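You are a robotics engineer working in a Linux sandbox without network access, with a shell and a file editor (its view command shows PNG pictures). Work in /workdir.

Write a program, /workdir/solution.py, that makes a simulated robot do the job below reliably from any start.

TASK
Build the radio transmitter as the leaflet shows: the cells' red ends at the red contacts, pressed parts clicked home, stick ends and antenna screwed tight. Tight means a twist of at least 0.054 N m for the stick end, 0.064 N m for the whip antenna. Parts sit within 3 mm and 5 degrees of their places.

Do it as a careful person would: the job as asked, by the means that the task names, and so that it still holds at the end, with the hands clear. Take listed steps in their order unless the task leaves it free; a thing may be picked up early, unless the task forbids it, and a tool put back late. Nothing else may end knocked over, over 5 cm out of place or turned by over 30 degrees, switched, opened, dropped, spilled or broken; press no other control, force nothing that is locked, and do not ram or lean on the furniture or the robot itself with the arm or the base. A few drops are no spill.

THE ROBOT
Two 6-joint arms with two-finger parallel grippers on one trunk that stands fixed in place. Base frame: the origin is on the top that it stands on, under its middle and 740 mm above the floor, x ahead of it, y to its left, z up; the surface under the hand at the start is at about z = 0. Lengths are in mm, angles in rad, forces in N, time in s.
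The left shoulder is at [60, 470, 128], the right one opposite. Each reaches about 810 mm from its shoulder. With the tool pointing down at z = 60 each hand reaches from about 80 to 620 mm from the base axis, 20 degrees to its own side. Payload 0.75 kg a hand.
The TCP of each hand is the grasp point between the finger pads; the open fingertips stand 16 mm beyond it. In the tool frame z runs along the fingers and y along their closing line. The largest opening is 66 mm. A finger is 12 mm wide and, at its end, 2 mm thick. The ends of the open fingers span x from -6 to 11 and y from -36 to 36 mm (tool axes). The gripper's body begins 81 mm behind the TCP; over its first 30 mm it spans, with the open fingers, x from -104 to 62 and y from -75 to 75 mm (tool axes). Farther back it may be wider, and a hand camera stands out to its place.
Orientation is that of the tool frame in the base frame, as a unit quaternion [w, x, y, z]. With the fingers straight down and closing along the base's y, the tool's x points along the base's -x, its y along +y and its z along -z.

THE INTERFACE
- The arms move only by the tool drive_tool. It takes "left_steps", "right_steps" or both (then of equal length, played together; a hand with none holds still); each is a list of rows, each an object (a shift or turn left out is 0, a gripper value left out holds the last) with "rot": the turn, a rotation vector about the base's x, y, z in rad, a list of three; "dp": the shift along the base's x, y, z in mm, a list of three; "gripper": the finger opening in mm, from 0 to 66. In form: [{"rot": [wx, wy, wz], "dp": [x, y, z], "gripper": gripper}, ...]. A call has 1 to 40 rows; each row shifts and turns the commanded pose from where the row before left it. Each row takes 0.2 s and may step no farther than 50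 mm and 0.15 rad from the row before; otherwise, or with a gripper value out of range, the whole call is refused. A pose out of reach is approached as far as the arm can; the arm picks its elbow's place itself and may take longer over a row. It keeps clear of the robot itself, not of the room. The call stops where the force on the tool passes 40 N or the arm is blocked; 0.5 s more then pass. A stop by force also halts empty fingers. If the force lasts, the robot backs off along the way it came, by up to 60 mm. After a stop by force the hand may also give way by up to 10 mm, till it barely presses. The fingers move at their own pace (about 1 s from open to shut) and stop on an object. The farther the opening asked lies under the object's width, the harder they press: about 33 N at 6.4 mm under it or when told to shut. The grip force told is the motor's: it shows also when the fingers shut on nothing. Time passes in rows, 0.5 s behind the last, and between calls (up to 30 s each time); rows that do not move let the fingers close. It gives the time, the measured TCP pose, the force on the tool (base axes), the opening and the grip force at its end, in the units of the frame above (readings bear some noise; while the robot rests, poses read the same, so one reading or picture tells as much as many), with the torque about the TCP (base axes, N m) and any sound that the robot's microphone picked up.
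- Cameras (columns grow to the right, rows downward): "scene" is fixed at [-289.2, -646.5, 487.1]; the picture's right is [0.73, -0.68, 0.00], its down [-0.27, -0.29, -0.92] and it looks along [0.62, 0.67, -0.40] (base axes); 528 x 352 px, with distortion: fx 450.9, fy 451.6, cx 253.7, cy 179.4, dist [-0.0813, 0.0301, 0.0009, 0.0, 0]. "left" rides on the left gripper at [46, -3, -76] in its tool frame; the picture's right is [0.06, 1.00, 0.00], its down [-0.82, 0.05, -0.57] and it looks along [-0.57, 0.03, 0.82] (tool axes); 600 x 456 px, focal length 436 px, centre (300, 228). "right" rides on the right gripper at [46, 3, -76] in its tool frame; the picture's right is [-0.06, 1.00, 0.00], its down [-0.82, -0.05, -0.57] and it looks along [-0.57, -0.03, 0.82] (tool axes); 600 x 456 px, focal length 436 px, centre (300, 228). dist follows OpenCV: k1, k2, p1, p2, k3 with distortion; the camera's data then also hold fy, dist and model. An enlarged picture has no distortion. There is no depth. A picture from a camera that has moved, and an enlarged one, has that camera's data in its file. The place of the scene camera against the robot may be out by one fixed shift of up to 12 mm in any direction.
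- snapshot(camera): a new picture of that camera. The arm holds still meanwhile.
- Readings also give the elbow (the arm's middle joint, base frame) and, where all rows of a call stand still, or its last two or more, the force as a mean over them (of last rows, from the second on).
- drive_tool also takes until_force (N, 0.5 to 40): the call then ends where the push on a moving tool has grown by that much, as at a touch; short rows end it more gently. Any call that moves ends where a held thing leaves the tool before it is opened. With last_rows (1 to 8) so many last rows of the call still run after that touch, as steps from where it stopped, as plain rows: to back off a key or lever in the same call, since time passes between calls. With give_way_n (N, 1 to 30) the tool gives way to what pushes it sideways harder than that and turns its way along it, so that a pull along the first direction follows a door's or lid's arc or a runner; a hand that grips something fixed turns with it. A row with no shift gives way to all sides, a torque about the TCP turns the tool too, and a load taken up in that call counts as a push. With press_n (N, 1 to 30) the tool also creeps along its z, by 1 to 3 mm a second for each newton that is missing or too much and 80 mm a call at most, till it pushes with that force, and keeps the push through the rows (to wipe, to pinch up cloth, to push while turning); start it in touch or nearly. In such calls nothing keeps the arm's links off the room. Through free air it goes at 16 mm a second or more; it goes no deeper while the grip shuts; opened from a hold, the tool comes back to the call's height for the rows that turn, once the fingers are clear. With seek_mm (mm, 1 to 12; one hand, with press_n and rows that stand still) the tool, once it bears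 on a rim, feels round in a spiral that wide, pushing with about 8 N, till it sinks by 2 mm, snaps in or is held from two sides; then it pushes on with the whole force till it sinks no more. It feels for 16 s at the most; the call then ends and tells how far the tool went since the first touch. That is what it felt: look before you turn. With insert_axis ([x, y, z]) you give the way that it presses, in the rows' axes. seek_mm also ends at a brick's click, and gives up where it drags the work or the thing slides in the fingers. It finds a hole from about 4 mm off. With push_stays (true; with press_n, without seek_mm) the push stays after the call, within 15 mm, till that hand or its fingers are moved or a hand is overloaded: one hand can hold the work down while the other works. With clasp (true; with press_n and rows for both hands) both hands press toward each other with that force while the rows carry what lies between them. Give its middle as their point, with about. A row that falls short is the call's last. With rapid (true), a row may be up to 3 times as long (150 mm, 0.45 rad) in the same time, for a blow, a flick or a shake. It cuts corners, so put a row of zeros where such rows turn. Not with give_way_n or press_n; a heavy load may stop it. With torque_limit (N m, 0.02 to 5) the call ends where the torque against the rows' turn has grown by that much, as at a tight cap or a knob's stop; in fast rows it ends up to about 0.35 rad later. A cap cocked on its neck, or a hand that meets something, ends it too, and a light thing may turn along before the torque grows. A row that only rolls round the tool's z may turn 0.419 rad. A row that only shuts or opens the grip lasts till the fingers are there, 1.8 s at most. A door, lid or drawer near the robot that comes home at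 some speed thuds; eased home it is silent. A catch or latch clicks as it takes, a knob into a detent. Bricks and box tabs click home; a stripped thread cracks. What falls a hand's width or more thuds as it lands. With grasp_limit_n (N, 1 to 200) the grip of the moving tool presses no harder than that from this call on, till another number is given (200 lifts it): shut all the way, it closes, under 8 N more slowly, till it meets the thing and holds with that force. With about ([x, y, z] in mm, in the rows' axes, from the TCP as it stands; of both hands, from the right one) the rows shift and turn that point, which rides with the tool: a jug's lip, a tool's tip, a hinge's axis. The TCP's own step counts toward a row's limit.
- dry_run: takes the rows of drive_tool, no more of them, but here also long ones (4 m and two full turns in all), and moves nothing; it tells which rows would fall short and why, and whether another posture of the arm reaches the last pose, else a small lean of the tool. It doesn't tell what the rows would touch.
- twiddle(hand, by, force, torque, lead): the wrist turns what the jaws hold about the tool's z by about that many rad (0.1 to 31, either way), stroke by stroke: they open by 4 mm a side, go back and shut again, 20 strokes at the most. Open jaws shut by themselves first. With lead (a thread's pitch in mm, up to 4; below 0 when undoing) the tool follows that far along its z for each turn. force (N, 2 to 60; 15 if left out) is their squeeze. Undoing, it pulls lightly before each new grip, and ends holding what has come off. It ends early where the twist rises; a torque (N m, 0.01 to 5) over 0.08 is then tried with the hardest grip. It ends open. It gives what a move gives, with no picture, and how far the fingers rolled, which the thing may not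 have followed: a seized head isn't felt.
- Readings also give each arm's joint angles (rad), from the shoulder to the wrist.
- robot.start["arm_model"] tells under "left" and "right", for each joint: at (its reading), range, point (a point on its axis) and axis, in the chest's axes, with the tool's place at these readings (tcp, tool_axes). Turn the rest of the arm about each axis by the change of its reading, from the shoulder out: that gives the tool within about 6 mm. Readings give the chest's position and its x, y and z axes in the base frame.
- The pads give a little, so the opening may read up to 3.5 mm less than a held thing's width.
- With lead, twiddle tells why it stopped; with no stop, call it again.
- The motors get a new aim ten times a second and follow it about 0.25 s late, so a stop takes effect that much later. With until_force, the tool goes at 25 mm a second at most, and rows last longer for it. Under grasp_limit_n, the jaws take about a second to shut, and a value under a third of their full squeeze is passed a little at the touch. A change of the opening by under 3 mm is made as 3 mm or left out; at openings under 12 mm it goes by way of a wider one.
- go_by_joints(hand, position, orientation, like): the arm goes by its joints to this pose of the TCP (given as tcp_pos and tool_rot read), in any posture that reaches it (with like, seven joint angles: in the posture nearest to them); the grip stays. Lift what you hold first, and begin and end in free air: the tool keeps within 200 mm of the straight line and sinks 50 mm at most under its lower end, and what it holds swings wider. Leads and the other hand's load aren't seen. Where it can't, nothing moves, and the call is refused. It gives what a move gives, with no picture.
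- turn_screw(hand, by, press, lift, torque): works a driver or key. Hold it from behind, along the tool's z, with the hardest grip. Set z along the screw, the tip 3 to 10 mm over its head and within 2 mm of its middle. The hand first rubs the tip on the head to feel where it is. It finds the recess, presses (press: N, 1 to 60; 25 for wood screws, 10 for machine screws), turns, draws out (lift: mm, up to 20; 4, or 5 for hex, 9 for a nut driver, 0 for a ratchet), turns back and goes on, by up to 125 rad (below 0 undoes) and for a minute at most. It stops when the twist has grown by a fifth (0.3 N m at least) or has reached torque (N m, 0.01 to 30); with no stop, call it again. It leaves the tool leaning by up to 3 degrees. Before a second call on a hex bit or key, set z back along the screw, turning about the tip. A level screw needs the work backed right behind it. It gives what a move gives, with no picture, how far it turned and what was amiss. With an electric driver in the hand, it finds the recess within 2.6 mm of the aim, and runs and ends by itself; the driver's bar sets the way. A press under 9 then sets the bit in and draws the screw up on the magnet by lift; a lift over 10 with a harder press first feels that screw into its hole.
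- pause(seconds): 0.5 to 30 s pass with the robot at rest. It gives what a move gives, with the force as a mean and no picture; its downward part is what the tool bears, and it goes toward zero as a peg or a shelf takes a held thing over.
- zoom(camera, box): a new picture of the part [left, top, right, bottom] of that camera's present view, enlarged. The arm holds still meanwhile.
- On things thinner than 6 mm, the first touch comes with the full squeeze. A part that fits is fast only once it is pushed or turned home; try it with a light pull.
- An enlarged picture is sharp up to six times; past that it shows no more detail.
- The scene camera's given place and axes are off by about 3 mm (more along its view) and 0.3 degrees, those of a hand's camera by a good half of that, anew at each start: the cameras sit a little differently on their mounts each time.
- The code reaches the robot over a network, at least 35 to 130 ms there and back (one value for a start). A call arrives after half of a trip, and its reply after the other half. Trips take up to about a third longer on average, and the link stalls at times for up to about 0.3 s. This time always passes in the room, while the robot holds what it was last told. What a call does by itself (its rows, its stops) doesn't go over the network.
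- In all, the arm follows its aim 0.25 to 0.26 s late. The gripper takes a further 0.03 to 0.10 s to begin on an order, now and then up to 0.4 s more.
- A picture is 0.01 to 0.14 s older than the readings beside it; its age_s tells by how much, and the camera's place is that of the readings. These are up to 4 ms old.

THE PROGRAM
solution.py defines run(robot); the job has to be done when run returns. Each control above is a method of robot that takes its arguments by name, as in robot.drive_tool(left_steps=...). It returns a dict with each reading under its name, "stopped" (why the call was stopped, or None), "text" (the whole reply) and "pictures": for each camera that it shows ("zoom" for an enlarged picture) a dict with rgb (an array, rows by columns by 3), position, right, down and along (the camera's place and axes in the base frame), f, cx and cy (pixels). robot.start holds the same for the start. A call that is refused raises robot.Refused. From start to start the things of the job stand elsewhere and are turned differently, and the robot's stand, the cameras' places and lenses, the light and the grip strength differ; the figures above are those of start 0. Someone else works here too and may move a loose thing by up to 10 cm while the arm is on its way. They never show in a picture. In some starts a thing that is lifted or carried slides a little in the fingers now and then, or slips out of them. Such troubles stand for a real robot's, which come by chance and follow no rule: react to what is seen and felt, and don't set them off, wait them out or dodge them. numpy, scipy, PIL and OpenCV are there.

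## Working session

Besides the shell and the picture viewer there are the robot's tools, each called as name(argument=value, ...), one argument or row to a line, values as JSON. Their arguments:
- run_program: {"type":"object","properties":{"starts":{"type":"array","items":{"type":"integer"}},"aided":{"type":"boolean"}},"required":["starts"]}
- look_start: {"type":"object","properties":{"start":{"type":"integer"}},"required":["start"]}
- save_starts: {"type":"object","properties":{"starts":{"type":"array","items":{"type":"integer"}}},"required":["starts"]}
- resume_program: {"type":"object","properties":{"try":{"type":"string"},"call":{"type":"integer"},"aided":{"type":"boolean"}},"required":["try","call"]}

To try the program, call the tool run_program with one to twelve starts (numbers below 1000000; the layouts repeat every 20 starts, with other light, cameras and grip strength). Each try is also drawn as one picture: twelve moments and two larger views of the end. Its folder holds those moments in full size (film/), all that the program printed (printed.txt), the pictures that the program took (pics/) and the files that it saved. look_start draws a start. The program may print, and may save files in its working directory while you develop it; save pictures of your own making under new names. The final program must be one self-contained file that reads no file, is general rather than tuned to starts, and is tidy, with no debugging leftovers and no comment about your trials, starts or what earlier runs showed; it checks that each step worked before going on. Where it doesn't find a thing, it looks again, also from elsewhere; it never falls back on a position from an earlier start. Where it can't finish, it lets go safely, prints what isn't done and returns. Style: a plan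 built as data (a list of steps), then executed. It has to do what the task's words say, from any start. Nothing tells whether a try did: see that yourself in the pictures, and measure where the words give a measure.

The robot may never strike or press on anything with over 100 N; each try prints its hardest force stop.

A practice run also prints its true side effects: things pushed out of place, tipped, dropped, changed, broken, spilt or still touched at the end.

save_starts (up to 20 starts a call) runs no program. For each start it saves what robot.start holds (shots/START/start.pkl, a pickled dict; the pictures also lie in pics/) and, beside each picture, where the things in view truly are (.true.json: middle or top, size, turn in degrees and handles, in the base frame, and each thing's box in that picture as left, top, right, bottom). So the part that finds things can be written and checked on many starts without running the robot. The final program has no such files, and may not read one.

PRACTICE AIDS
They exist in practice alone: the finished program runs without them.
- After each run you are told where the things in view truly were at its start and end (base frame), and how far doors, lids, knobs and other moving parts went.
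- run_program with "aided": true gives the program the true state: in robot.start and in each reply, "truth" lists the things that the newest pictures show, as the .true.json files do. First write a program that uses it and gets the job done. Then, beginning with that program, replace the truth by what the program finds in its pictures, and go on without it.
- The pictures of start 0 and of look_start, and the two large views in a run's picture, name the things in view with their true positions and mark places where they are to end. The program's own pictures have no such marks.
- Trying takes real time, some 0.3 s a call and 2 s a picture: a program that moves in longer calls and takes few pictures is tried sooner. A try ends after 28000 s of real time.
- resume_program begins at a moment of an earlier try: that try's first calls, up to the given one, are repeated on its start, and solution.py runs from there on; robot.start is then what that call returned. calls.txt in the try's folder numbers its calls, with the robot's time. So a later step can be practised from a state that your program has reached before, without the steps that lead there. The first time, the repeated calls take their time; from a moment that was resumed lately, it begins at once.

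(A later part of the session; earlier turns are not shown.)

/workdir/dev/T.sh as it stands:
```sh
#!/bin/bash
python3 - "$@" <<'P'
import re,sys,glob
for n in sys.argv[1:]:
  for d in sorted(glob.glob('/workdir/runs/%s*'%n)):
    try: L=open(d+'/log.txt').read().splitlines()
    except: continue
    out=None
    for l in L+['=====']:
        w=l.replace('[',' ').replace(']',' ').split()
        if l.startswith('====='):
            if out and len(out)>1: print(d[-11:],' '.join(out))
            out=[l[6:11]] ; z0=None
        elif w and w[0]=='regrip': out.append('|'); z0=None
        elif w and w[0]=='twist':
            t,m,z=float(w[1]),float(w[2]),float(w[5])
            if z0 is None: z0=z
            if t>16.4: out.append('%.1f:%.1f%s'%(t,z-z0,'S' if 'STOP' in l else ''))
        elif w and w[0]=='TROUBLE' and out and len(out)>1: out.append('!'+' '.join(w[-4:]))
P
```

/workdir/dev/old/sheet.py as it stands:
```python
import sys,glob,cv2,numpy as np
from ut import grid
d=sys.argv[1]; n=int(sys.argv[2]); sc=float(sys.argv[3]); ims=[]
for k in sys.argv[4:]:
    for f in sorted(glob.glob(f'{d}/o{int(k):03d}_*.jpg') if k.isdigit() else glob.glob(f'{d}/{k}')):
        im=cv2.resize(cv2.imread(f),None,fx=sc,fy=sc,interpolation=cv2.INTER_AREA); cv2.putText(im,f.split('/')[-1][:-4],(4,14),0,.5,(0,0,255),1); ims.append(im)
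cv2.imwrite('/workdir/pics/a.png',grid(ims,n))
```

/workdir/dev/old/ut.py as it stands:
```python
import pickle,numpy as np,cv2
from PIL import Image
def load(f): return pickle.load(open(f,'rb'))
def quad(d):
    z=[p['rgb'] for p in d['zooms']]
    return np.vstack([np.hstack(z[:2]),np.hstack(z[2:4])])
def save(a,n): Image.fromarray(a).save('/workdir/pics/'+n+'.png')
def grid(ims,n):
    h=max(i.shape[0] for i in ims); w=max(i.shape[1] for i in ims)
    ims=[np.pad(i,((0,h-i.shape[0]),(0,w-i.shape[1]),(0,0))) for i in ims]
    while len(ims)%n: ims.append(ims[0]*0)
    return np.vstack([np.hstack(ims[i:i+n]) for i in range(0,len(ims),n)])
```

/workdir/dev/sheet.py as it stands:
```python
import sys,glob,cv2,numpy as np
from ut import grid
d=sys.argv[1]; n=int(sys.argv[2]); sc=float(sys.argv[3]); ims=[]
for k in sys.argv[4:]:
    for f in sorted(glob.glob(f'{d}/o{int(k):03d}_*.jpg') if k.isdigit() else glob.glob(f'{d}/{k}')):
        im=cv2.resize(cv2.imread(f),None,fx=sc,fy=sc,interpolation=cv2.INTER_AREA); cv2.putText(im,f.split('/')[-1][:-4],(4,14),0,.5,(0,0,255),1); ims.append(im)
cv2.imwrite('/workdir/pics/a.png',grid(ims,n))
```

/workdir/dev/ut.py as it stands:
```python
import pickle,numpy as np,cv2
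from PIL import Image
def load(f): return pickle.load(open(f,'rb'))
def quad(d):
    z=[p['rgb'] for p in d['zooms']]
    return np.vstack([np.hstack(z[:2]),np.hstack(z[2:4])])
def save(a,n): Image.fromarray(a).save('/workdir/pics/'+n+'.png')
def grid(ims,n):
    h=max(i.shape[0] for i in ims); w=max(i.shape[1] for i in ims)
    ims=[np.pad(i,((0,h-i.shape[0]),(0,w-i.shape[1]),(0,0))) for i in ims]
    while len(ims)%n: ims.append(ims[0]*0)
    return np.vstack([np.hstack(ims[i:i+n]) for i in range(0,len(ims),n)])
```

View /workdir/pics/a.png

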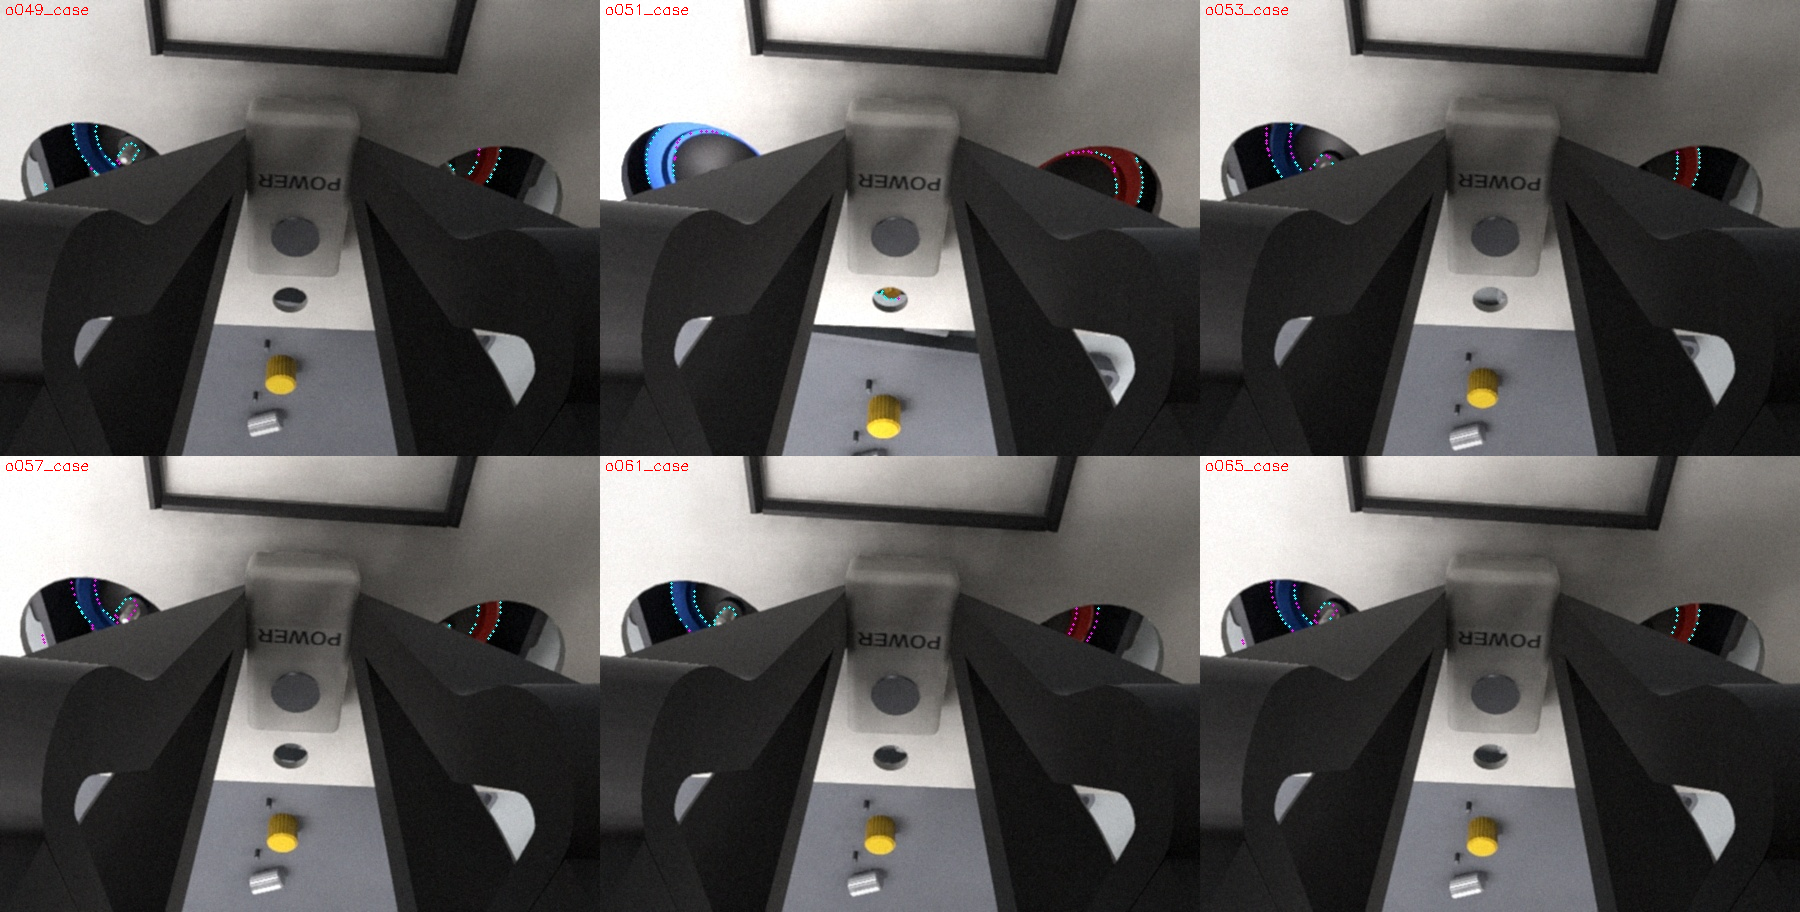

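```bash
cd /workdir; dev/S.sh 050 | grep "^##\|!!\|P[3-9]\.\|P1[0-9]\|short\|reach" | sed 's/<right stopped in row[^>]*torque[^>]*>//g' | cut -c1-700; grep -n "LIMITS =" dev/kin.py; dev/T.sh 050
```

```text
## /workdir/runs/050_start71
set the case within reach r70 c5 s58.3 MB 243: {case ease -120.75 [268.46 85.47 -0.08] 29.71} {case goal [245. -10. 180.01] 16.7 24.0} H(7. 7.|0.76) {align right [0.41 -0.93 0.01] [0.2 -0.15] 1.24 [0.65 0.04 0.03 -0.36 -} {case ease 16.94 [247.1 -11.46 -0.1] -179.45} 
first cell r129 c9 s110.4 MB 296: I(0.97 @297,-211,4) C(0.38/0.36) H(7. 7.|0.8) <right stopped in row 4 (right hand): the held thing left the tool; the commanded pose is now the measured> !!first cell the cell slipped out of the fingers!! I(0.99 @256,-221,5) C(0.39/0.36) H(7. 7.|0.87) h0.63 h0.63 P0.05* set0.57(0.6,0°) 
## /workdir/runs/050_start72
set the case within reach r50 c5 s42.2 MB 244: {case ease -134.67 [379.05 57.66 -0.01] -113.29} {case goal [240. 0. 180.01] 5.88 6.0} {align left [-3.78 -6.29 0.02] [0.17 0.29] 4.06 [-0. 0.1 0.01 -0.8 2.53} H(7. 7.|0.83) {align right [3.93 2.73 -0.02] [-0. 0.47] 2.53 [-0. -0.08 -0.04 0.24 0.} {align right [1.3 4.07 0.01] [0.47 -0.31] 0.9 [0.47 -0.37 0.61 0.2 0.39} {case ease 5.45 [244.22 2.38 -0.51] -179.3} {case goal [240. 0. 180.01] 7.1 9.0} H(7. 7.|0.78) {align right [0.16 1.92 -0.] [-0. 0.02] 1.17 [0.16 -0.28 0.51 0.17 0.4 } {case ease 6.74 [239.78 -0.56 -0.69] 179.63} {case goal [240. 0. 180.01] 7.29 9.0} 
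## /workdir/runs/050_start73
set the case within reach r71 c5 s56.5 MB 244: {case ease -104.7 [348.04 38.69 0.13] -0.68} {case goal [250. -10. 180.01] 14.61 30.0} H(7. 7.|0.73) {align right [-0.29 6.14 -0.01] [-0.01 -0.03] 3.6 [-0.29 -0.06 -0.07 1.} {case ease 10.29 [251.33 -5.68 -0.12] 179.59} 
radio module r273 c17 s209.9 MB 296: I(0.79 @212,216,5) C(0.35/0.36) H(7. 7.|0.0) !!radio module the radio module has moved!! I(0.78 @253,201,5) C(0.35/0.36) H(7. 7.|0.95) h0.92 h1.0 h0.75 h0.7 P-2.33* set0.93(0.9,1°) 
## /workdir/runs/050_start74
set the case within reach r55 c5 s41.7 MB 244: {case ease -117.1 [381.55 65.31 0.05] -163.89} {case goal [245. -15. 190.01] 18.1 27.590698} {align left [-6.08 9.38 -0.02] [0.55 0.11] 5.02 [-0.01 0.19 -0.67 0.23 } H(7. 7.|0.66) {align right [4.3 1.44 0.01] [0.43 0.07] 0.15 [-0. 0.21 0. -2.96 -2.33 } {align right [6.75 -7.24 0.] [0.12 0.71] 3.09 [0.07 0.23 0.01 -4.06 -1.} {case ease 22.57 [247.26 -21.21 -0.07] -169.77} 
## /workdir/runs/050_start75
set the case within reach r78 c5 s62.9 MB 243: {case ease -38.69 [272.47 -4.47 -0.43] -85.78} {case goal [230. -30. 190.01] 15.9 21.5907} H(7. 7.|0.66) {align left [0.31 0.16 -0.] [-0.04 0.] 0.17 [0.36 0.06 -0.23 -1.57 1.03} {case ease 16.28 [230.77 -29.25 -0.07] -169.93} 
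first trim knob r672 c43 s459.9 MB 340: I(0.77 @424,-293,5) {holed -0.0} C(-0.23/-0.24) H(7. 1.2|0.0) !!first trim knob the trim knob has moved!! I(0.61 @410,-210,5) {holed -0.01} C(0.24/0.23) H(7. 7.|0.6) h0.81 h0.81 P-1.36* set0.79(1.3,1°) 
## /workdir/runs/050_start76
set the case within reach r72 c5 s55.8 MB 250: {case ease -89.14 [363.42 43.64 0.09] 98.7} {case goal [225. -5. 190.01] 16.22 12.5907} H(7. 7.|0.5) {align left [-0.32 -1.46 0.] [0.05 -0.01] 0.94 [1.35 -0.04 -0.16 -1.84 } {case ease 13.95 [226.81 -2.87 -0.21] -170.23} 
first cell r127 c9 s102.7 MB 294: I(0.84 @225,-177,1) I(0.9 @225,-167,-1) C(-0.49/-0.12) {spot 0.97 [150. -180. 0.]} H(7. 1.2|0.89) I(0.99 @149,-180,-1) C(0.31/0.3) H(7. 7.|0.97) h0.75 !!first cell the cell has slid too far in the fingers!! {spot 0.8 [150. -180. 0.]} I(0.99 @150,-180,-1) C(0.31/0.31) H(7. 7.|0.89) h0.74 !!first cell the cell has slid too far in the fingers!! {spot 0.73 [150. -252. 0.]} I(0.97 @148,-253,0) C(0.35/0.33) H(7. 7.|0.95) h0.72 h0.72 P1.38* set0.68(1.7,0°) 
## /workdir/runs/050_start84
set the case within reach r57 c5 s46.8 MB 243: {case ease -167.91 [340.54 106.56 -0.01] -88.36} {case goal [230. 5. 180.01] -6.97 6.0} H(7. 7.|0.83) {align right [-6.06 2.31 0.02] [0.09 -0.8] 0.24 [-0.26 0.02 -0.28 4.61 } {case ease -12.2 [230.69 4.01 -0.05] 179.93} {case goal [230. 5. 180.01] -13.01 9.0} 
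second cell r185 c15 s149.7 MB 300: {case ease -11.98 [230.75 3.84 -0.41] -180.01} {case goal [265. 15. 180.01] 16.19 18.0} H(7. 7.|0.75) {align right [-1.58 -0.85 0.] [-0.06 -0.13] 0.67 [-1.06 -0.35 0.22 4.77} I(1.0 @143,-119,-1) C(-0.94/0.03) {spot 0.88 [150. -216. 0.]} H(7. 7.|1.0) I(0.99 @152,-214,-1) C(0.27/0.31) H(7. 7.|0.99) <right stopped in row 4 (right hand): the held thing left the tool; the commanded pose is now the measured> !!second cell the cell slipped out of the fingers!! I(1.0 @107,-220,-1) C(0.19/0.22) H(7. 7.|0.99) h0.92 h0.94 P1.75* set0.79(1.4,0°) 
face plate r672 c53 s477.2 MB 317: I(0.96 @393,351,12) C(0.43/0.26) H(7. 7.|0.98) <left stopped in row 17 (left hand): the held thing left the tool; the commanded pose is now the measured > !!face plate the face plate slipped out of the fingers!! I(0.92 @346,227,12) C(0.47/0.34) H(7. 7.|0.96) h0.9 h0.96 P-0.71* set0.94(0.5,0°) 
## /workdir/runs/050_start85
set the case within reach r78 c5 s62.1 MB 243: {case ease -25.23 [283.67 16.3 -0.02] 88.85} {case goal [240. -25. 180.01] 16.37 24.590698} H(7. 7.|0.7) {align right [-0.49 -0.2 0.01] [0.11 -0.18] 0.67 [0.66 0.27 -0.28 -0.12} {case ease 16.91 [241.75 -26.76 0.02] 179.75} 
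red gimbal r329 c22 s246.4 MB 307: I(0.48 @240,-169,4) I(0.33 @244,-65,17) I(0.28 @183,13,15) I(0.83 @240,-169,4) C(0.38/0.35) H(7. 7.|0.89) h0.7 h0.64 s0.50[-0.1, -0.16] P-0.54 s0.44[-0.12, 0.3] !!red gimbal the case is not where it was!! set0.64(1.9,3°) 
first stick end r835 c56 s554.5 MB 338: I(0.96 @251,-264,3) {holed 0.83} {holed -0.03} {ends [2, 1] [251.48 -264.16 5.11] 43.98} {lean grasp 16.0 -1.07} {spot 0.72 [330. -234. 0.]} H(4.71 7.|0.0) !!first stick end the stick end has moved!! I(0.81 @299,-284,3) {holed -0.02} {holed 0.85} {ends [-1, -2] [299.1 -284.47 4.42] 121.4} {lean grasp 16.0 0.19} {spot 0.71 [348. -246.09 9.85]} H(7. 7.|0.91) I(0.68 @349,-253,5) {holed -0.02} {side 0.98 0.86 [348.18 -253.77 4.29] [0.04 -0.17 1.38]} C(0.41/0.36) H(7. 7.|0.86) h0.87 h0.77 P1.39 set0.74(0.5,0°)   set0.7(0.9,0°) 
## /workdir/runs/050_start87
set the case within reach r86 c5 s66.0 MB 243: {case ease -22.03 [296.49 8.86 -0.05] 176.95} {case goal [250. -10. 180.01] 14.61 27.0} H(7. 7.|0.72) {align right [0.12 -0.07 -0.] [-0.01 0.02] 0.02 [-0.07 -0.2 0.15 0.46 -} {case ease 16.24 [248.36 -11.22 -0.2] 179.97} 
## /workdir/runs/050_start89
set the case within reach r77 c5 s63.2 MB 243: {case ease -33.75 [303.33 -14.05 -0.12] -4.43} {case goal [250. -25. 200.01] 17.79 30.0} H(7. 7.|0.72) {align left [-0.18 -2.09 0.01] [0.08 -0.05] 1.52 [0.21 -0.21 0.3 0.43 1} {case ease 16.75 [250.71 -25.83 -0.11] -159.35} 
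face plate r567 c36 s410.0 MB 316: I(1.0 @305,243,15) C(0.33/0.34) H(7. 7.|0.97) h0.9 h0.92 !!face plate the case is not where it was!! h0.92 !!face plate the case is not where it was!! I(1.0 @304,243,15) C(0.33/0.34) H(7. 7.|0.98) h0.9 !!face plate the case is not where it was!! I(1.0 @304,244,15) C(0.33/0.34) H(7. 7.|0.95) h0.91 !!face plate the case is not where it was!! I(1.0 @304,243,15) C(0.33/0.34) H(7. 7.|0.98) h0.91 !!face plate the case is not where it was!! I(1.0 @304,243,15) C(0.33/0.34) H(7. 7.|0.98) h0.9 !!face plate the case is not where it was!! 
7:LIMITS = np.array([[-1.335, -1.7, 0.42, -3.0, 0.12, -3.05], [1.335, 1.17, 3.05, 3.0, 2.15, 3.05]])
050_start71 first | | | | 17.1:0.0 18.0:0.1 18.8:-0.2S 18.8:-0.3S
050_start71 secon | | | | 17.1:0.0 18.0:0.0 18.4:-0.1S 18.4:-0.2S
050_start71 whip  | | | | 17.1:0.0 18.0:-0.2 18.9:-0.1S 18.9:-0.3S
050_start72 first | | | | 17.1:0.0 17.9:0.0 18.7:-0.1S 18.8:-0.2S
050_start72 secon | | | | 17.1:0.0 17.9:-0.2 18.8:-0.3 19.7:-1.6 20.6:-3.3
050_start72 whip  | | | | 17.1:0.0 18.0:-0.4 18.9:-0.4 19.7:-2.5 20.6:-5.1
050_start73 first | | | | 17.1:0.0 17.9:-0.1 18.8:-0.3S 18.9:-0.4S
050_start73 secon | | | | 17.1:0.0 18.0:0.0 18.9:-0.6 19.7:-2.1 20.6:-4.7
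050_start73 whip  | | | | 17.0:0.0 17.9:-0.3 18.7:-0.5S 18.8:-0.6S
050_start74 first | | | | 17.1:0.0 17.9:-0.2 18.8:-1.9 19.1:-3.0S 19.1:-3.1S
050_start74 secon | | | | 17.1:0.0 18.0:-0.1 18.9:-0.1 19.7:-2.7 20.6:-4.9
050_start74 whip  | | | | 17.1:0.0 17.9:-0.4 18.8:-0.6 19.7:-3.0
050_start75 first | | | | 17.0:0.0 17.9:-0.3 18.3:-0.4S 18.4:-0.6S
050_start75 secon | | | | 17.1:0.0 17.9:0.1 18.8:-0.2 19.7:-2.6 20.6:-5.2
050_start75 whip  | | | | 17.0:0.0 17.9:0.0 18.8:-1.8 19.1:-2.7S 19.1:-2.8S
050_start76 first | | | | 17.1:0.0 17.9:-0.4 18.8:-0.6S 18.8:-0.7S
050_start76 secon | | | | 17.0:0.0 17.9:-0.2 18.4:-0.4S 18.5:-0.3S
050_start76 whip  | | | | 17.1:0.0 17.9:-0.2 18.8:-0.4S 18.8:-0.5S
050_start84 first | | | | 17.0:0.0 17.9:-0.3 18.8:-0.7S 18.9:-0.8S
050_start84 secon | | | | 17.1:0.0 18.0:-0.1 18.7:-0.5S 18.7:-0.7S
050_start84 whip  | | | | 17.0:0.0 17.9:-0.1 18.8:-0.2S 18.9:-0.2S
050_start85 first | | | | 17.1:0.0 18.0:-0.3 18.9:-0.2 18.9:-0.7S 19.1:-0.8S
050_start85 secon | | | | 17.1:0.0 18.0:-0.3 18.8:-0.7 19.7:-2.7 20.6:-4.4
050_start85 whip  | | | | 17.1:0.0 18.0:-0.2 18.7:-0.4S 18.7:-0.6S
050_start87 first | | | | 17.0:0.0 17.9:-0.1 18.5:-0.2S 18.5:-0.3S
050_start87 secon | | | | 17.1:0.0 18.0:0.2 18.6:0.3S 18.7:0.1S
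050_start87 whip  | | | | 17.1:0.0 18.0:-0.2 18.5:-0.5S 19.0:-0.5S
```

```bash
cd /workdir; python3 - <<'E'
import glob,numpy as np
for d in sorted(glob.glob('runs/050*')):
    L=open(d+'/log.txt').read().split('=====')
    for seg in L:
        T=[l.replace('[',' ').replace(']',' ').split() for l in seg.splitlines() if l.strip().startswith('twist')]
        if not T: continue
        t=np.array([[float(w[1]),float(w[2])] for w in T]); stop='STOP' in T[-1]
        print(d[-7:],seg[1:7],'free',np.round(t[(t[:,0]>10)&(t[:,0]<18.2),1],2),'end',np.round(t[t[:,0]>=18.2,1],2),'STOP' if stop else 'slip')
E
```

```text
start71 first  free [0.04 0.04 0.05 0.03 0.04 0.04] end [0.01 0.01] STOP
start71 second free [0.03 0.07 0.01 0.04 0.03 0.09] end [0.   0.03] STOP
start71 whip a free [0.   0.03 0.02 0.03 0.01 0.05] end [-0.04  0.02] STOP
start72 first  free [ 0.02  0.03 -0.03 -0.04  0.01 -0.02] end [-0.06 -0.01] STOP
start72 second free [-0.04  0.    0.07  0.01 -0.01  0.04] end [0.1  0.06 0.13] slip
start72 whip a free [ 0.01  0.09  0.02 -0.04  0.03  0.06] end [0.14 0.12 0.12] slip
start73 first  free [ 0.02  0.05  0.02  0.02  0.02 -0.03] end [-0.04  0.  ] STOP
start73 second free [0.03 0.04 0.07 0.01 0.07 0.07] end [0.09 0.11 0.09] slip
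start73 whip a free [ 0.03 -0.01  0.02  0.06 -0.04 -0.03] end [-0.08 -0.03] STOP
start74 first  free [0.14 0.04 0.02 0.04 0.03 0.11] end [ 0.05 -0.01 -0.08] STOP
start74 second free [-0.03  0.05  0.07  0.06  0.04  0.11] end [0.17 0.18 0.15] slip
start74 whip a free [ 0.05  0.08  0.06  0.08 -0.03  0.03] end [0.16 0.27] slip
start75 first  free [0.05 0.04 0.09 0.01 0.02 0.08] end [ 0.09 -0.06] STOP
start75 second free [-0.01  0.07  0.04  0.02  0.01  0.01] end [0.14 0.13 0.13] slip
start75 whip a free [-0.01  0.    0.1   0.    0.03  0.1 ] end [ 0.11 -0.03 -0.06] STOP
start76 first  free [0.05 0.03 0.02 0.05 0.04 0.06] end [-0.02 -0.03] STOP
start76 second free [0.03 0.04 0.1  0.04 0.07 0.05] end [0.01 0.03] STOP
start76 whip a free [0.08 0.13 0.04 0.07 0.04 0.07] end [0.   0.02] STOP
start84 first  free [0.03 0.07 0.01 0.03 0.05 0.01] end [-0.01 -0.03] STOP
start84 second free [0.02 0.04 0.03 0.   0.04 0.02] end [ 0.02 -0.03] STOP
start84 whip a free [ 0.    0.04  0.02 -0.01  0.09 -0.02] end [-0.01 -0.03] STOP
start85 first  free [0.   0.05 0.04 0.05 0.02 0.  ] end [ 0.08 -0.02 -0.04] STOP
start85 second free [-0.02 -0.01 -0.02  0.01  0.02  0.05] end [0.12 0.11 0.12] slip
start85 whip a free [0.01 0.03 0.08 0.01 0.08 0.07] end [-0.04 -0.04] STOP
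start87 first  free [ 0.03  0.05 -0.05  0.01  0.04  0.04] end [-0.05  0.01] STOP
start87 second free [ 0.06  0.    0.04  0.    0.07 -0.01] end [-0.04  0.03] STOP
start87 whip a free [0.04 0.01 0.08 0.06 0.05 0.  ] end [-0.18 -0.1 ] STOP
```

```bash
cd /workdir; awk '/===== first cell/,/===== second cell/' runs/050_start76/log.txt | grep -v "  down\|painted\|pic\|SAID" | cut -c1-200 | head -60;  awk '/===== second cell/,/===== radio/' runs/044_start61/log.txt | grep  "choose\|in hand\|sight\|TROU" | cut -c1-200 | head
```

```text
===== first cell real 127 cpu 9 sim 102.7 MB 294
STATE 3 call 76
case? right 0.44 0.83 352 [227.13  -1.13   0.45] -170.41
candidates 0.0 [(np.float64(0.85), 9, array([ 292., -188.])), (np.float64(0.85), 9, array([ 224., -169.]))]
inspect cell 9 [ 291.64 -187.96    3.  ] [0.79 0.84 0.71 0.66 0.76 0.68] 0.84 39 [ 224.58 -176.7     1.4 ] [ -0.01  -0.01 -92.79]
inspect cell 9 [ 224.19 -169.22    3.  ] [0.9  0.45 0.9  0.86 0.73 0.85] 0.9 88 [ 224.92 -166.73   -0.83] [ 0.   -0.   87.12]
spot 0.97 [ 150. -180.    0.]
hover [7.  1.2] 0.89 143 [ 0.02  0.25  0.35  0.21 -0.01 -0.02] [ 224.94 -166.48   -0.48] [ 0.16 -0.17 87.1 ]
gripped 16.9 17.7 [0.3 0.9 5.7]
set down [ 0.61  0.88 -1.09  0.44 -0.1   0.53] [0.3 1.  0.5] stopped in row 10 (right hand): the force on the tool changed by as much as was asked; the commanded pose now lies on the row's line, as fa
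inspect cell 9 [ 150.44 -179.22    0.  ] [0.99 0.11 0.99 0.92 0.22 0.92] 0.99 127 [ 149.33 -179.66   -1.08] [ -0.07   0.03 134.82]
hover [7. 7.] 0.97 130 [ 0.17 -0.    0.54 -0.32 -0.32  0.1 ] [ 149.5  -179.66   -0.54] [ -0.6    0.25 134.92]
gripped 16.6 17.7 [ 0.4 -0.2  6.8]
in hand 0.75 91 [-0.2  -0.36 -0.48 -0.22 -0.42 -0.35] [-9.92 -0.36 15.37] 16.6
sight [0.86] 309 [-0.57 -0.25 -1.28  0.16 -0.02  0.01]
TROUBLE first cell the cell has slid too far in the fingers
spot 0.8 [ 150. -180.    0.]
set down [ 0.02  0.28 -0.23  0.2   0.25  0.06] [1.3 1.2 1.1] stopped in row 10 (right hand): the force on the tool changed by as much as was asked; the commanded pose now lies on the row's line, as fa
case? right 0.46 0.81 345 [226.87  -1.18   0.32] -170.45
candidates 0.0 [(np.float64(0.83), 9, array([ 151., -182.]))]
inspect cell 9 [ 151.49 -181.59    3.  ] [0.99 0.15 0.98 0.93 0.12 0.94] 0.99 117 [ 150.45 -180.39   -0.6 ] [ -0.09   0.   179.84]
hover [7. 7.] 0.89 124 [-0.11  0.8   0.32 -0.   -0.38 -0.11] [ 150.34 -179.59   -0.28] [ -0.69   0.   179.73]
gripped 16.6 17.7 [0.7 2.7 6.1]
in hand 0.74 87 [-0.64 -0.15 -1.39 -0.17 -0.79 -0.55] [-10.09  -0.2   15.77] 16.6
sight [0.82] 306 [-0.33 -0.42 -0.89  0.12 -0.05  0.08]
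TROUBLE first cell the cell has slid too far in the fingers
spot 0.73 [ 150. -252.    0.]
set down [-1.54 -0.39 -0.67 -0.    0.53 -0.04] [-0.6 -0.1  1.4] stopped in row 9 (right hand): the force on the tool changed by as much as was asked; the commanded pose now lies on the row's line, as 
case? right 0.44 0.85 350 [227.19  -1.03   0.49] -170.41
candidates 0.0 [(np.float64(0.84), 9, array([ 149., -258.]))]
inspect cell 9 [ 149.36 -257.98    3.  ] [0.97 0.14 0.51 0.91 0.16 0.94] 0.97 115 [ 148.46 -253.23    0.28] [ -0.09   0.   179.48]
hover [7. 7.] 0.95 138 [-0.51  0.47 -0.19 -0.   -0.31 -0.14] [ 147.95 -252.76    0.09] [ -0.57   0.   179.33]
gripped 16.6 17.7 [0.4 0.3 4.8]
in hand 0.72 107 [-0.23 -0.31 -0.9  -0.09 -0.13 -0.75] [ 2.14 -0.4  19.2 ] 16.6
sight [0.89] 311 [-0.6  -0.51 -0.99  0.06  0.14 -0.07]
in hand 0.72 104 [ 0.26  0.01 -0.4  -0.29  0.4   0.31] [ 2.4  -0.39 18.8 ] 16.6
sight [0.87] 330 [ 0.07 -0.1   0.02 -0.06 -0.01 -0.01]
   aim [ -0.84   0.96 -27.29  -0.66  -0.17   0.15]
   press 0.55 12.53 [264.31  44.56] [1.7 4.1 2.5] 16.6
   press 0.0 9.1 [263.84  43.77] [3.5 6.1 1.1] 16.6
   press 0.96 9.01 [263.9   43.73] [-1.8 -2.1  1.2] 16.6
   press 1.96 8.04 [264.    44.23] [1.6 5.1 2.1] 16.6
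   press 2.66 6.97 [264.3   43.81] [-3.6 -9.7  2.1] 16.6
   press 3.95 6.87 [264.31  43.73] [0.5 1.3 5.1] 16.6
   press 4.9 5.82 [264.15  43.77] [2.5 5.7 7.9] 16.6
   press 5.83 5.12 [264.1  43.7] [2.1 5.  9.9] 16.6
   press 6.26 3.59 [264.28  43.74] [1.4 5.6 7.9] 16.6
   press 5.98 1.38 [264.03  43.6 ] [2.7 5.9 7.5] 16.6
pressed 1.38 ['snap']
sight [0.88] 371 [ 0.22  0.1  -0.15 -0.05  0.03  0.03]
set 0.68 136 [ 0.28  0.05  1.72 -0.46 -0.01  0.05]
===== second cell real 359 cpu 30 sim 278.2 MB 294
choose 0.16 17.7 [-6.  0. 20.] [-1.  0.  0.] [1. 0. 0.] pick alone 0.28
in hand 0.73 97 [-1.44 -0.47 -1.49  0.22  5.35  1.  ] [-7.16 -0.53 17.73] 16.6
sight [0.77] 348 [-0.16  1.05 -0.17  0.12 -0.06  0.04]
TROUBLE second cell the cell has slid too far in the fingers
choose 0.28 17.7 [-0.87 -0.   18.76] [0.97 0.   0.25] [1. 0. 0.] pick alone 0.35
in hand 0.7 96 [ 0.57 -0.77 -0.51 -0.44 -0.57 -0.53] [-3.29 -0.74 17.8 ] 16.6
sight [0.69] 310 [0.25 0.37 0.13 0.08 0.07 0.03]
in hand 0.69 93 [-0.02  0.09 -0.47  0.18 -0.52 -0.19] [-3.31 -0.65 17.33] 16.6
sight [0.86] 351 [-0.21  0.1   0.16  0.11  0.01  0.04]
sight [0.76] 364 [ 0.2   0.05 -0.07 -0.03  0.06  0.01]
```

```bash
cd /workdir; awk '/===== red gimbal/,/===== blue/' runs/050_start85/log.txt | grep -v "  down\|painted\|SAID\|press " | cut -c1-220 | head -40
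```

```text
===== red gimbal real 329 cpu 22 sim 246.4 MB 307
STATE 6 call 217
case? right 0.56 0.79 328 [241.24 -26.28   0.15] 179.68
candidates 0.0 [(np.float64(0.53), 0.0, array([ 241., -167.]))]
inspect red gimbal 0.0 [ 241.45 -167.2     3.  ] [ 0.48  0.12  0.46  0.42  0.06  0.39  0.38  0.38  0.   -0.    0.32  0.32] 0.48 115 [ 239.64 -169.3     3.95] [-0.06  0.05 30.53]
      pic 26
case? right 0.57 0.8 327 [241.06 -26.29   0.16] 179.75
candidates 12.0 [(np.float64(0.27), 0.0, array([247., -64.])), (np.float64(0.26), 0.0, array([182.,  12.])), (np.float64(0.25), 0.0, array([ 242., -159.]))]
inspect red gimbal 0.0 [246.58 -64.3   15.  ] [0.08 0.33 0.33 0.09 0.24 0.24 0.04 0.08 0.04 0.06 0.2  0.21] 0.33 82 [243.94 -65.15  16.98] [ 0.04  0.02 -0.22]
      pic 27
inspect red gimbal 0.0 [182.08  12.2   15.  ] [ 0.11  0.13  0.28  0.04  0.08  0.21 -0.    0.02  0.   -0.02  0.04  0.02] 0.28 66 [182.84  13.4   15.02] [-0.03  0.01 -0.17]
      pic 28
candidates 0.0 [(np.float64(0.34), 0.0, array([ 242., -167.])), (np.float64(0.32), 0.0, array([ 268., -169.])), (np.float64(0.32), 0.0, array([ 272., -151.]))]
inspect red gimbal 0.0 [ 241.65 -166.69    3.  ] [0.83 0.07 0.48 0.77 0.02 0.42] 0.83 249 [ 240.1  -169.12    4.36] [-0.    0.08 11.66]
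      pic 29
choose 0.38 45.8 [ 3.  0. 27.] [-1.  0.  0.] [0. 1. 0.] pick alone 0.35
hover [7. 7.] 0.89 373 [ 0.5  -0.2   0.21  0.16  0.48 -0.  ] [ 240.61 -169.33    4.57] [ 0.21  0.54 11.66]
      pic 30
gripped 44.9 45.8 [1.8 3.3 7.4]
in hand 0.7 348 [-0.12 -0.1  -0.75  0.39 -0.25  0.09] [ 2.16 -0.02 26.39] 44.9
      pic 31
sight [0.61 0.6  0.61] 186 [-0.15 -0.28 -0.2   0.03  0.03 -0.02]
      pic 32
in hand 0.64 314 [ 0.18  0.03 -0.08 -0.03  0.32 -0.02] [ 2.34  0.01 26.31] 44.9
      pic 33
sight [0.5 0.5 0.5] 193 [-0.1  -0.16 -0.14  0.04  0.04  0.24]
      pic 34
   aim [  1.28  -1.41 -15.03  -0.71  -0.04   0.66]
pressed -0.54 []
sight [0.44 0.44 0.44] 191 [-0.12  0.3  -0.17 -0.    0.08 -0.05]
      pic 35
TROUBLE red gimbal the case is not where it was
case? right 0.46 0.73 294 [241.21 -26.59   0.04] 179.76
sight [0.76] 538 [-0.01  0.06 -0.09 -0.01  0.03  0.05]
      pic 36
set 0.64 326 [ 0.76  0.44 -1.72  1.17 -2.49  0.15]
      pic 37
===== blue gimbal real 446 cpu 35 sim 322.1 MB 315
```

```bash
cd /workdir/dev; python3 sheet.py ../runs/050_start85 3 1.0 26 29 32 34 35 37
```

```text
(no output)
```

View /workdir/pics/a.png

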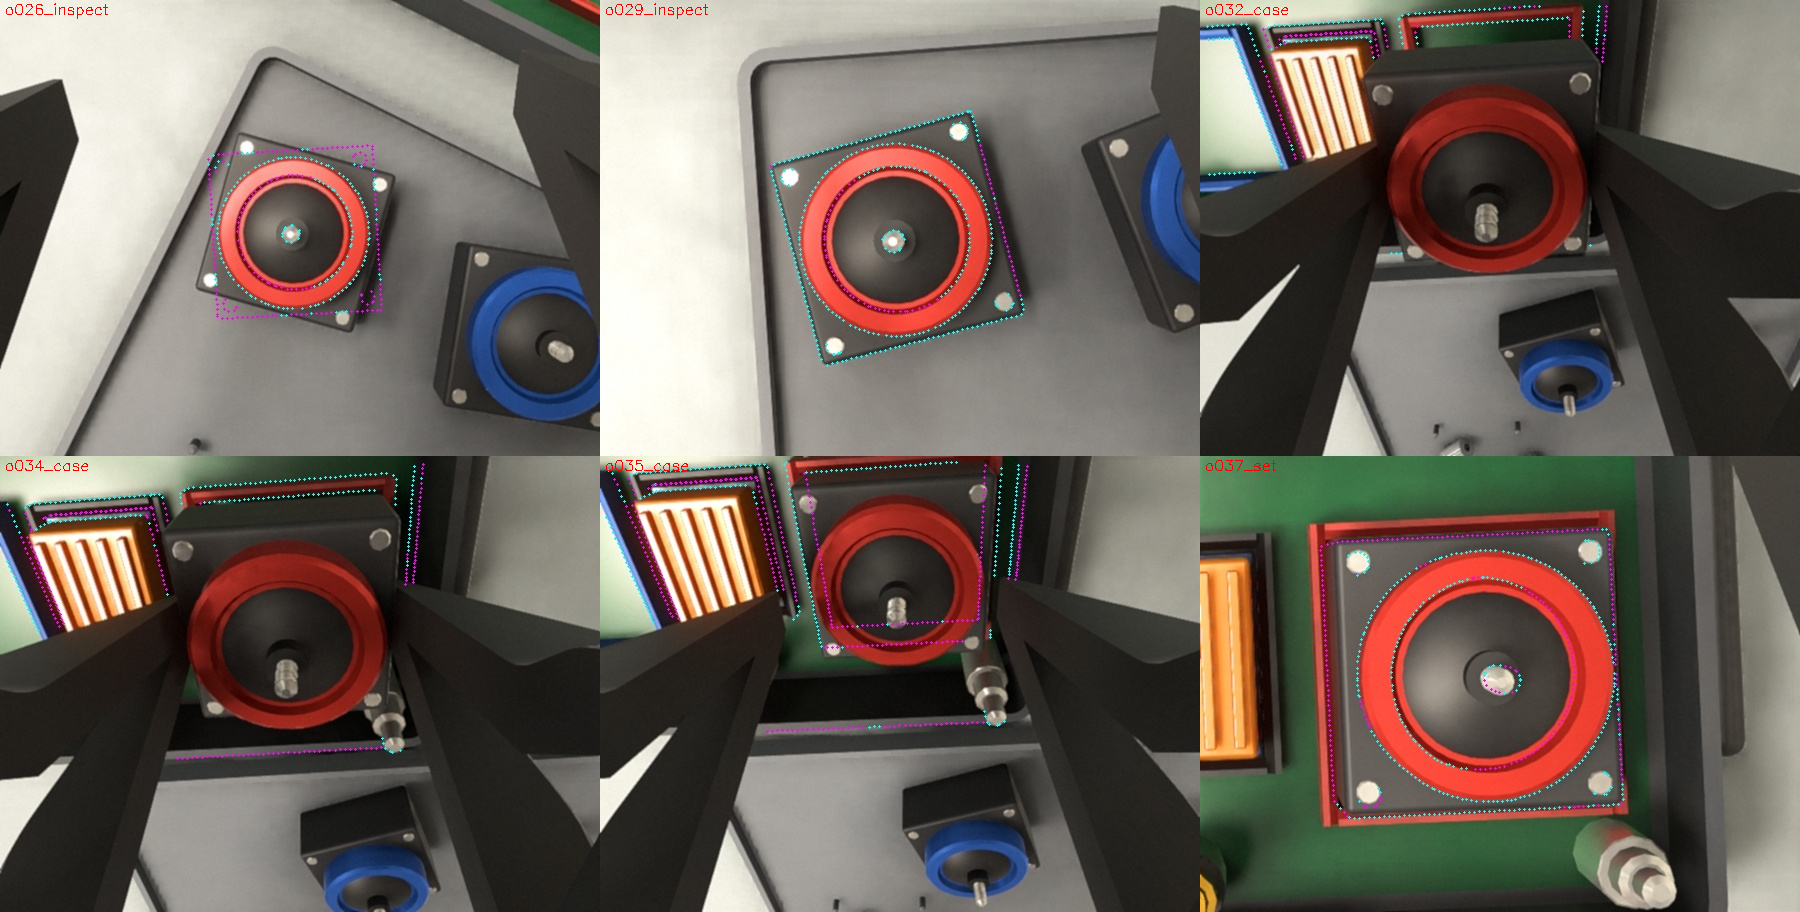

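```bash
cd /workdir; grep -h -B2 "TROUBLE.*not where it was" runs/0[2-5]*/log.txt | grep "^sight" | cut -c1-120 | sort | uniq | head -40; grep -h "^sight" runs/0[45]*/log.txt | python3 -c "
import sys,re,numpy as np
v=[]
for l in sys.stdin:
    m=re.findall(r'\[([^]]*)\]',l); v.append((max(map(float,m[0].split())),int(l.split(']')[1].split()[0])))
v=np.array(v); print(len(v),np.histogram(v[:,0],np.arange(0,1.05,.05))[0]); print(np.sort(v[:,1])[:40])"
```

```text
sight [0.07 0.21 0.19] 70 [ 2.29 -2.6   0.45  0.05 -0.04  2.33]
sight [0.25 0.32 0.32] 164 [ 1.89  2.25  0.05 -0.09 -0.02 -0.14]
sight [0.38 0.38 0.38] 230 [ 0.11 -0.35 -0.22  0.    0.06 -0.03]
sight [0.4  0.46 0.46] 124 [-0.58  1.21 -0.22  0.05  0.01 -0.03]
sight [0.44 0.44 0.44] 191 [-0.12  0.3  -0.17 -0.    0.08 -0.05]
sight [0.54 0.59 0.62] 32 [-0.69 -1.81 -0.47  0.03  0.   -0.94]
sight [0.55 0.64 0.63] 29 [-0.68 -1.79 -0.3   0.02 -0.01 -1.03]
sight [0.57 0.63 0.57] 32 [-0.92 -1.85 -0.37  0.02 -0.01 -0.94]
sight [0.59 0.48 0.53] 26 [-0.11 -1.82  0.13  0.    0.02  0.13]
sight [0.68] 44 [ 0.15 -0.72 -0.03  0.02  0.03  0.35]
sight [0.69] 29 [ 0.21 -1.94  0.06  0.01  0.01  0.15]
sight [1.] 28 [ 0.03 -0.82 -0.72  0.04  0.01  0.02]
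1533 [  0   0   0   0   0   0   0   0   1   3   7  27  30 127 139 317 525 195
 112  50]
[26. 29. 29. 32. 32. 42. 44. 44. 49. 49. 51. 51. 55. 55. 58. 59. 62. 65.
 65. 69. 71. 74. 79. 81. 86. 86. 87. 88. 88. 88. 89. 89. 89. 90. 90. 91.
 91. 92. 92. 92.]
```

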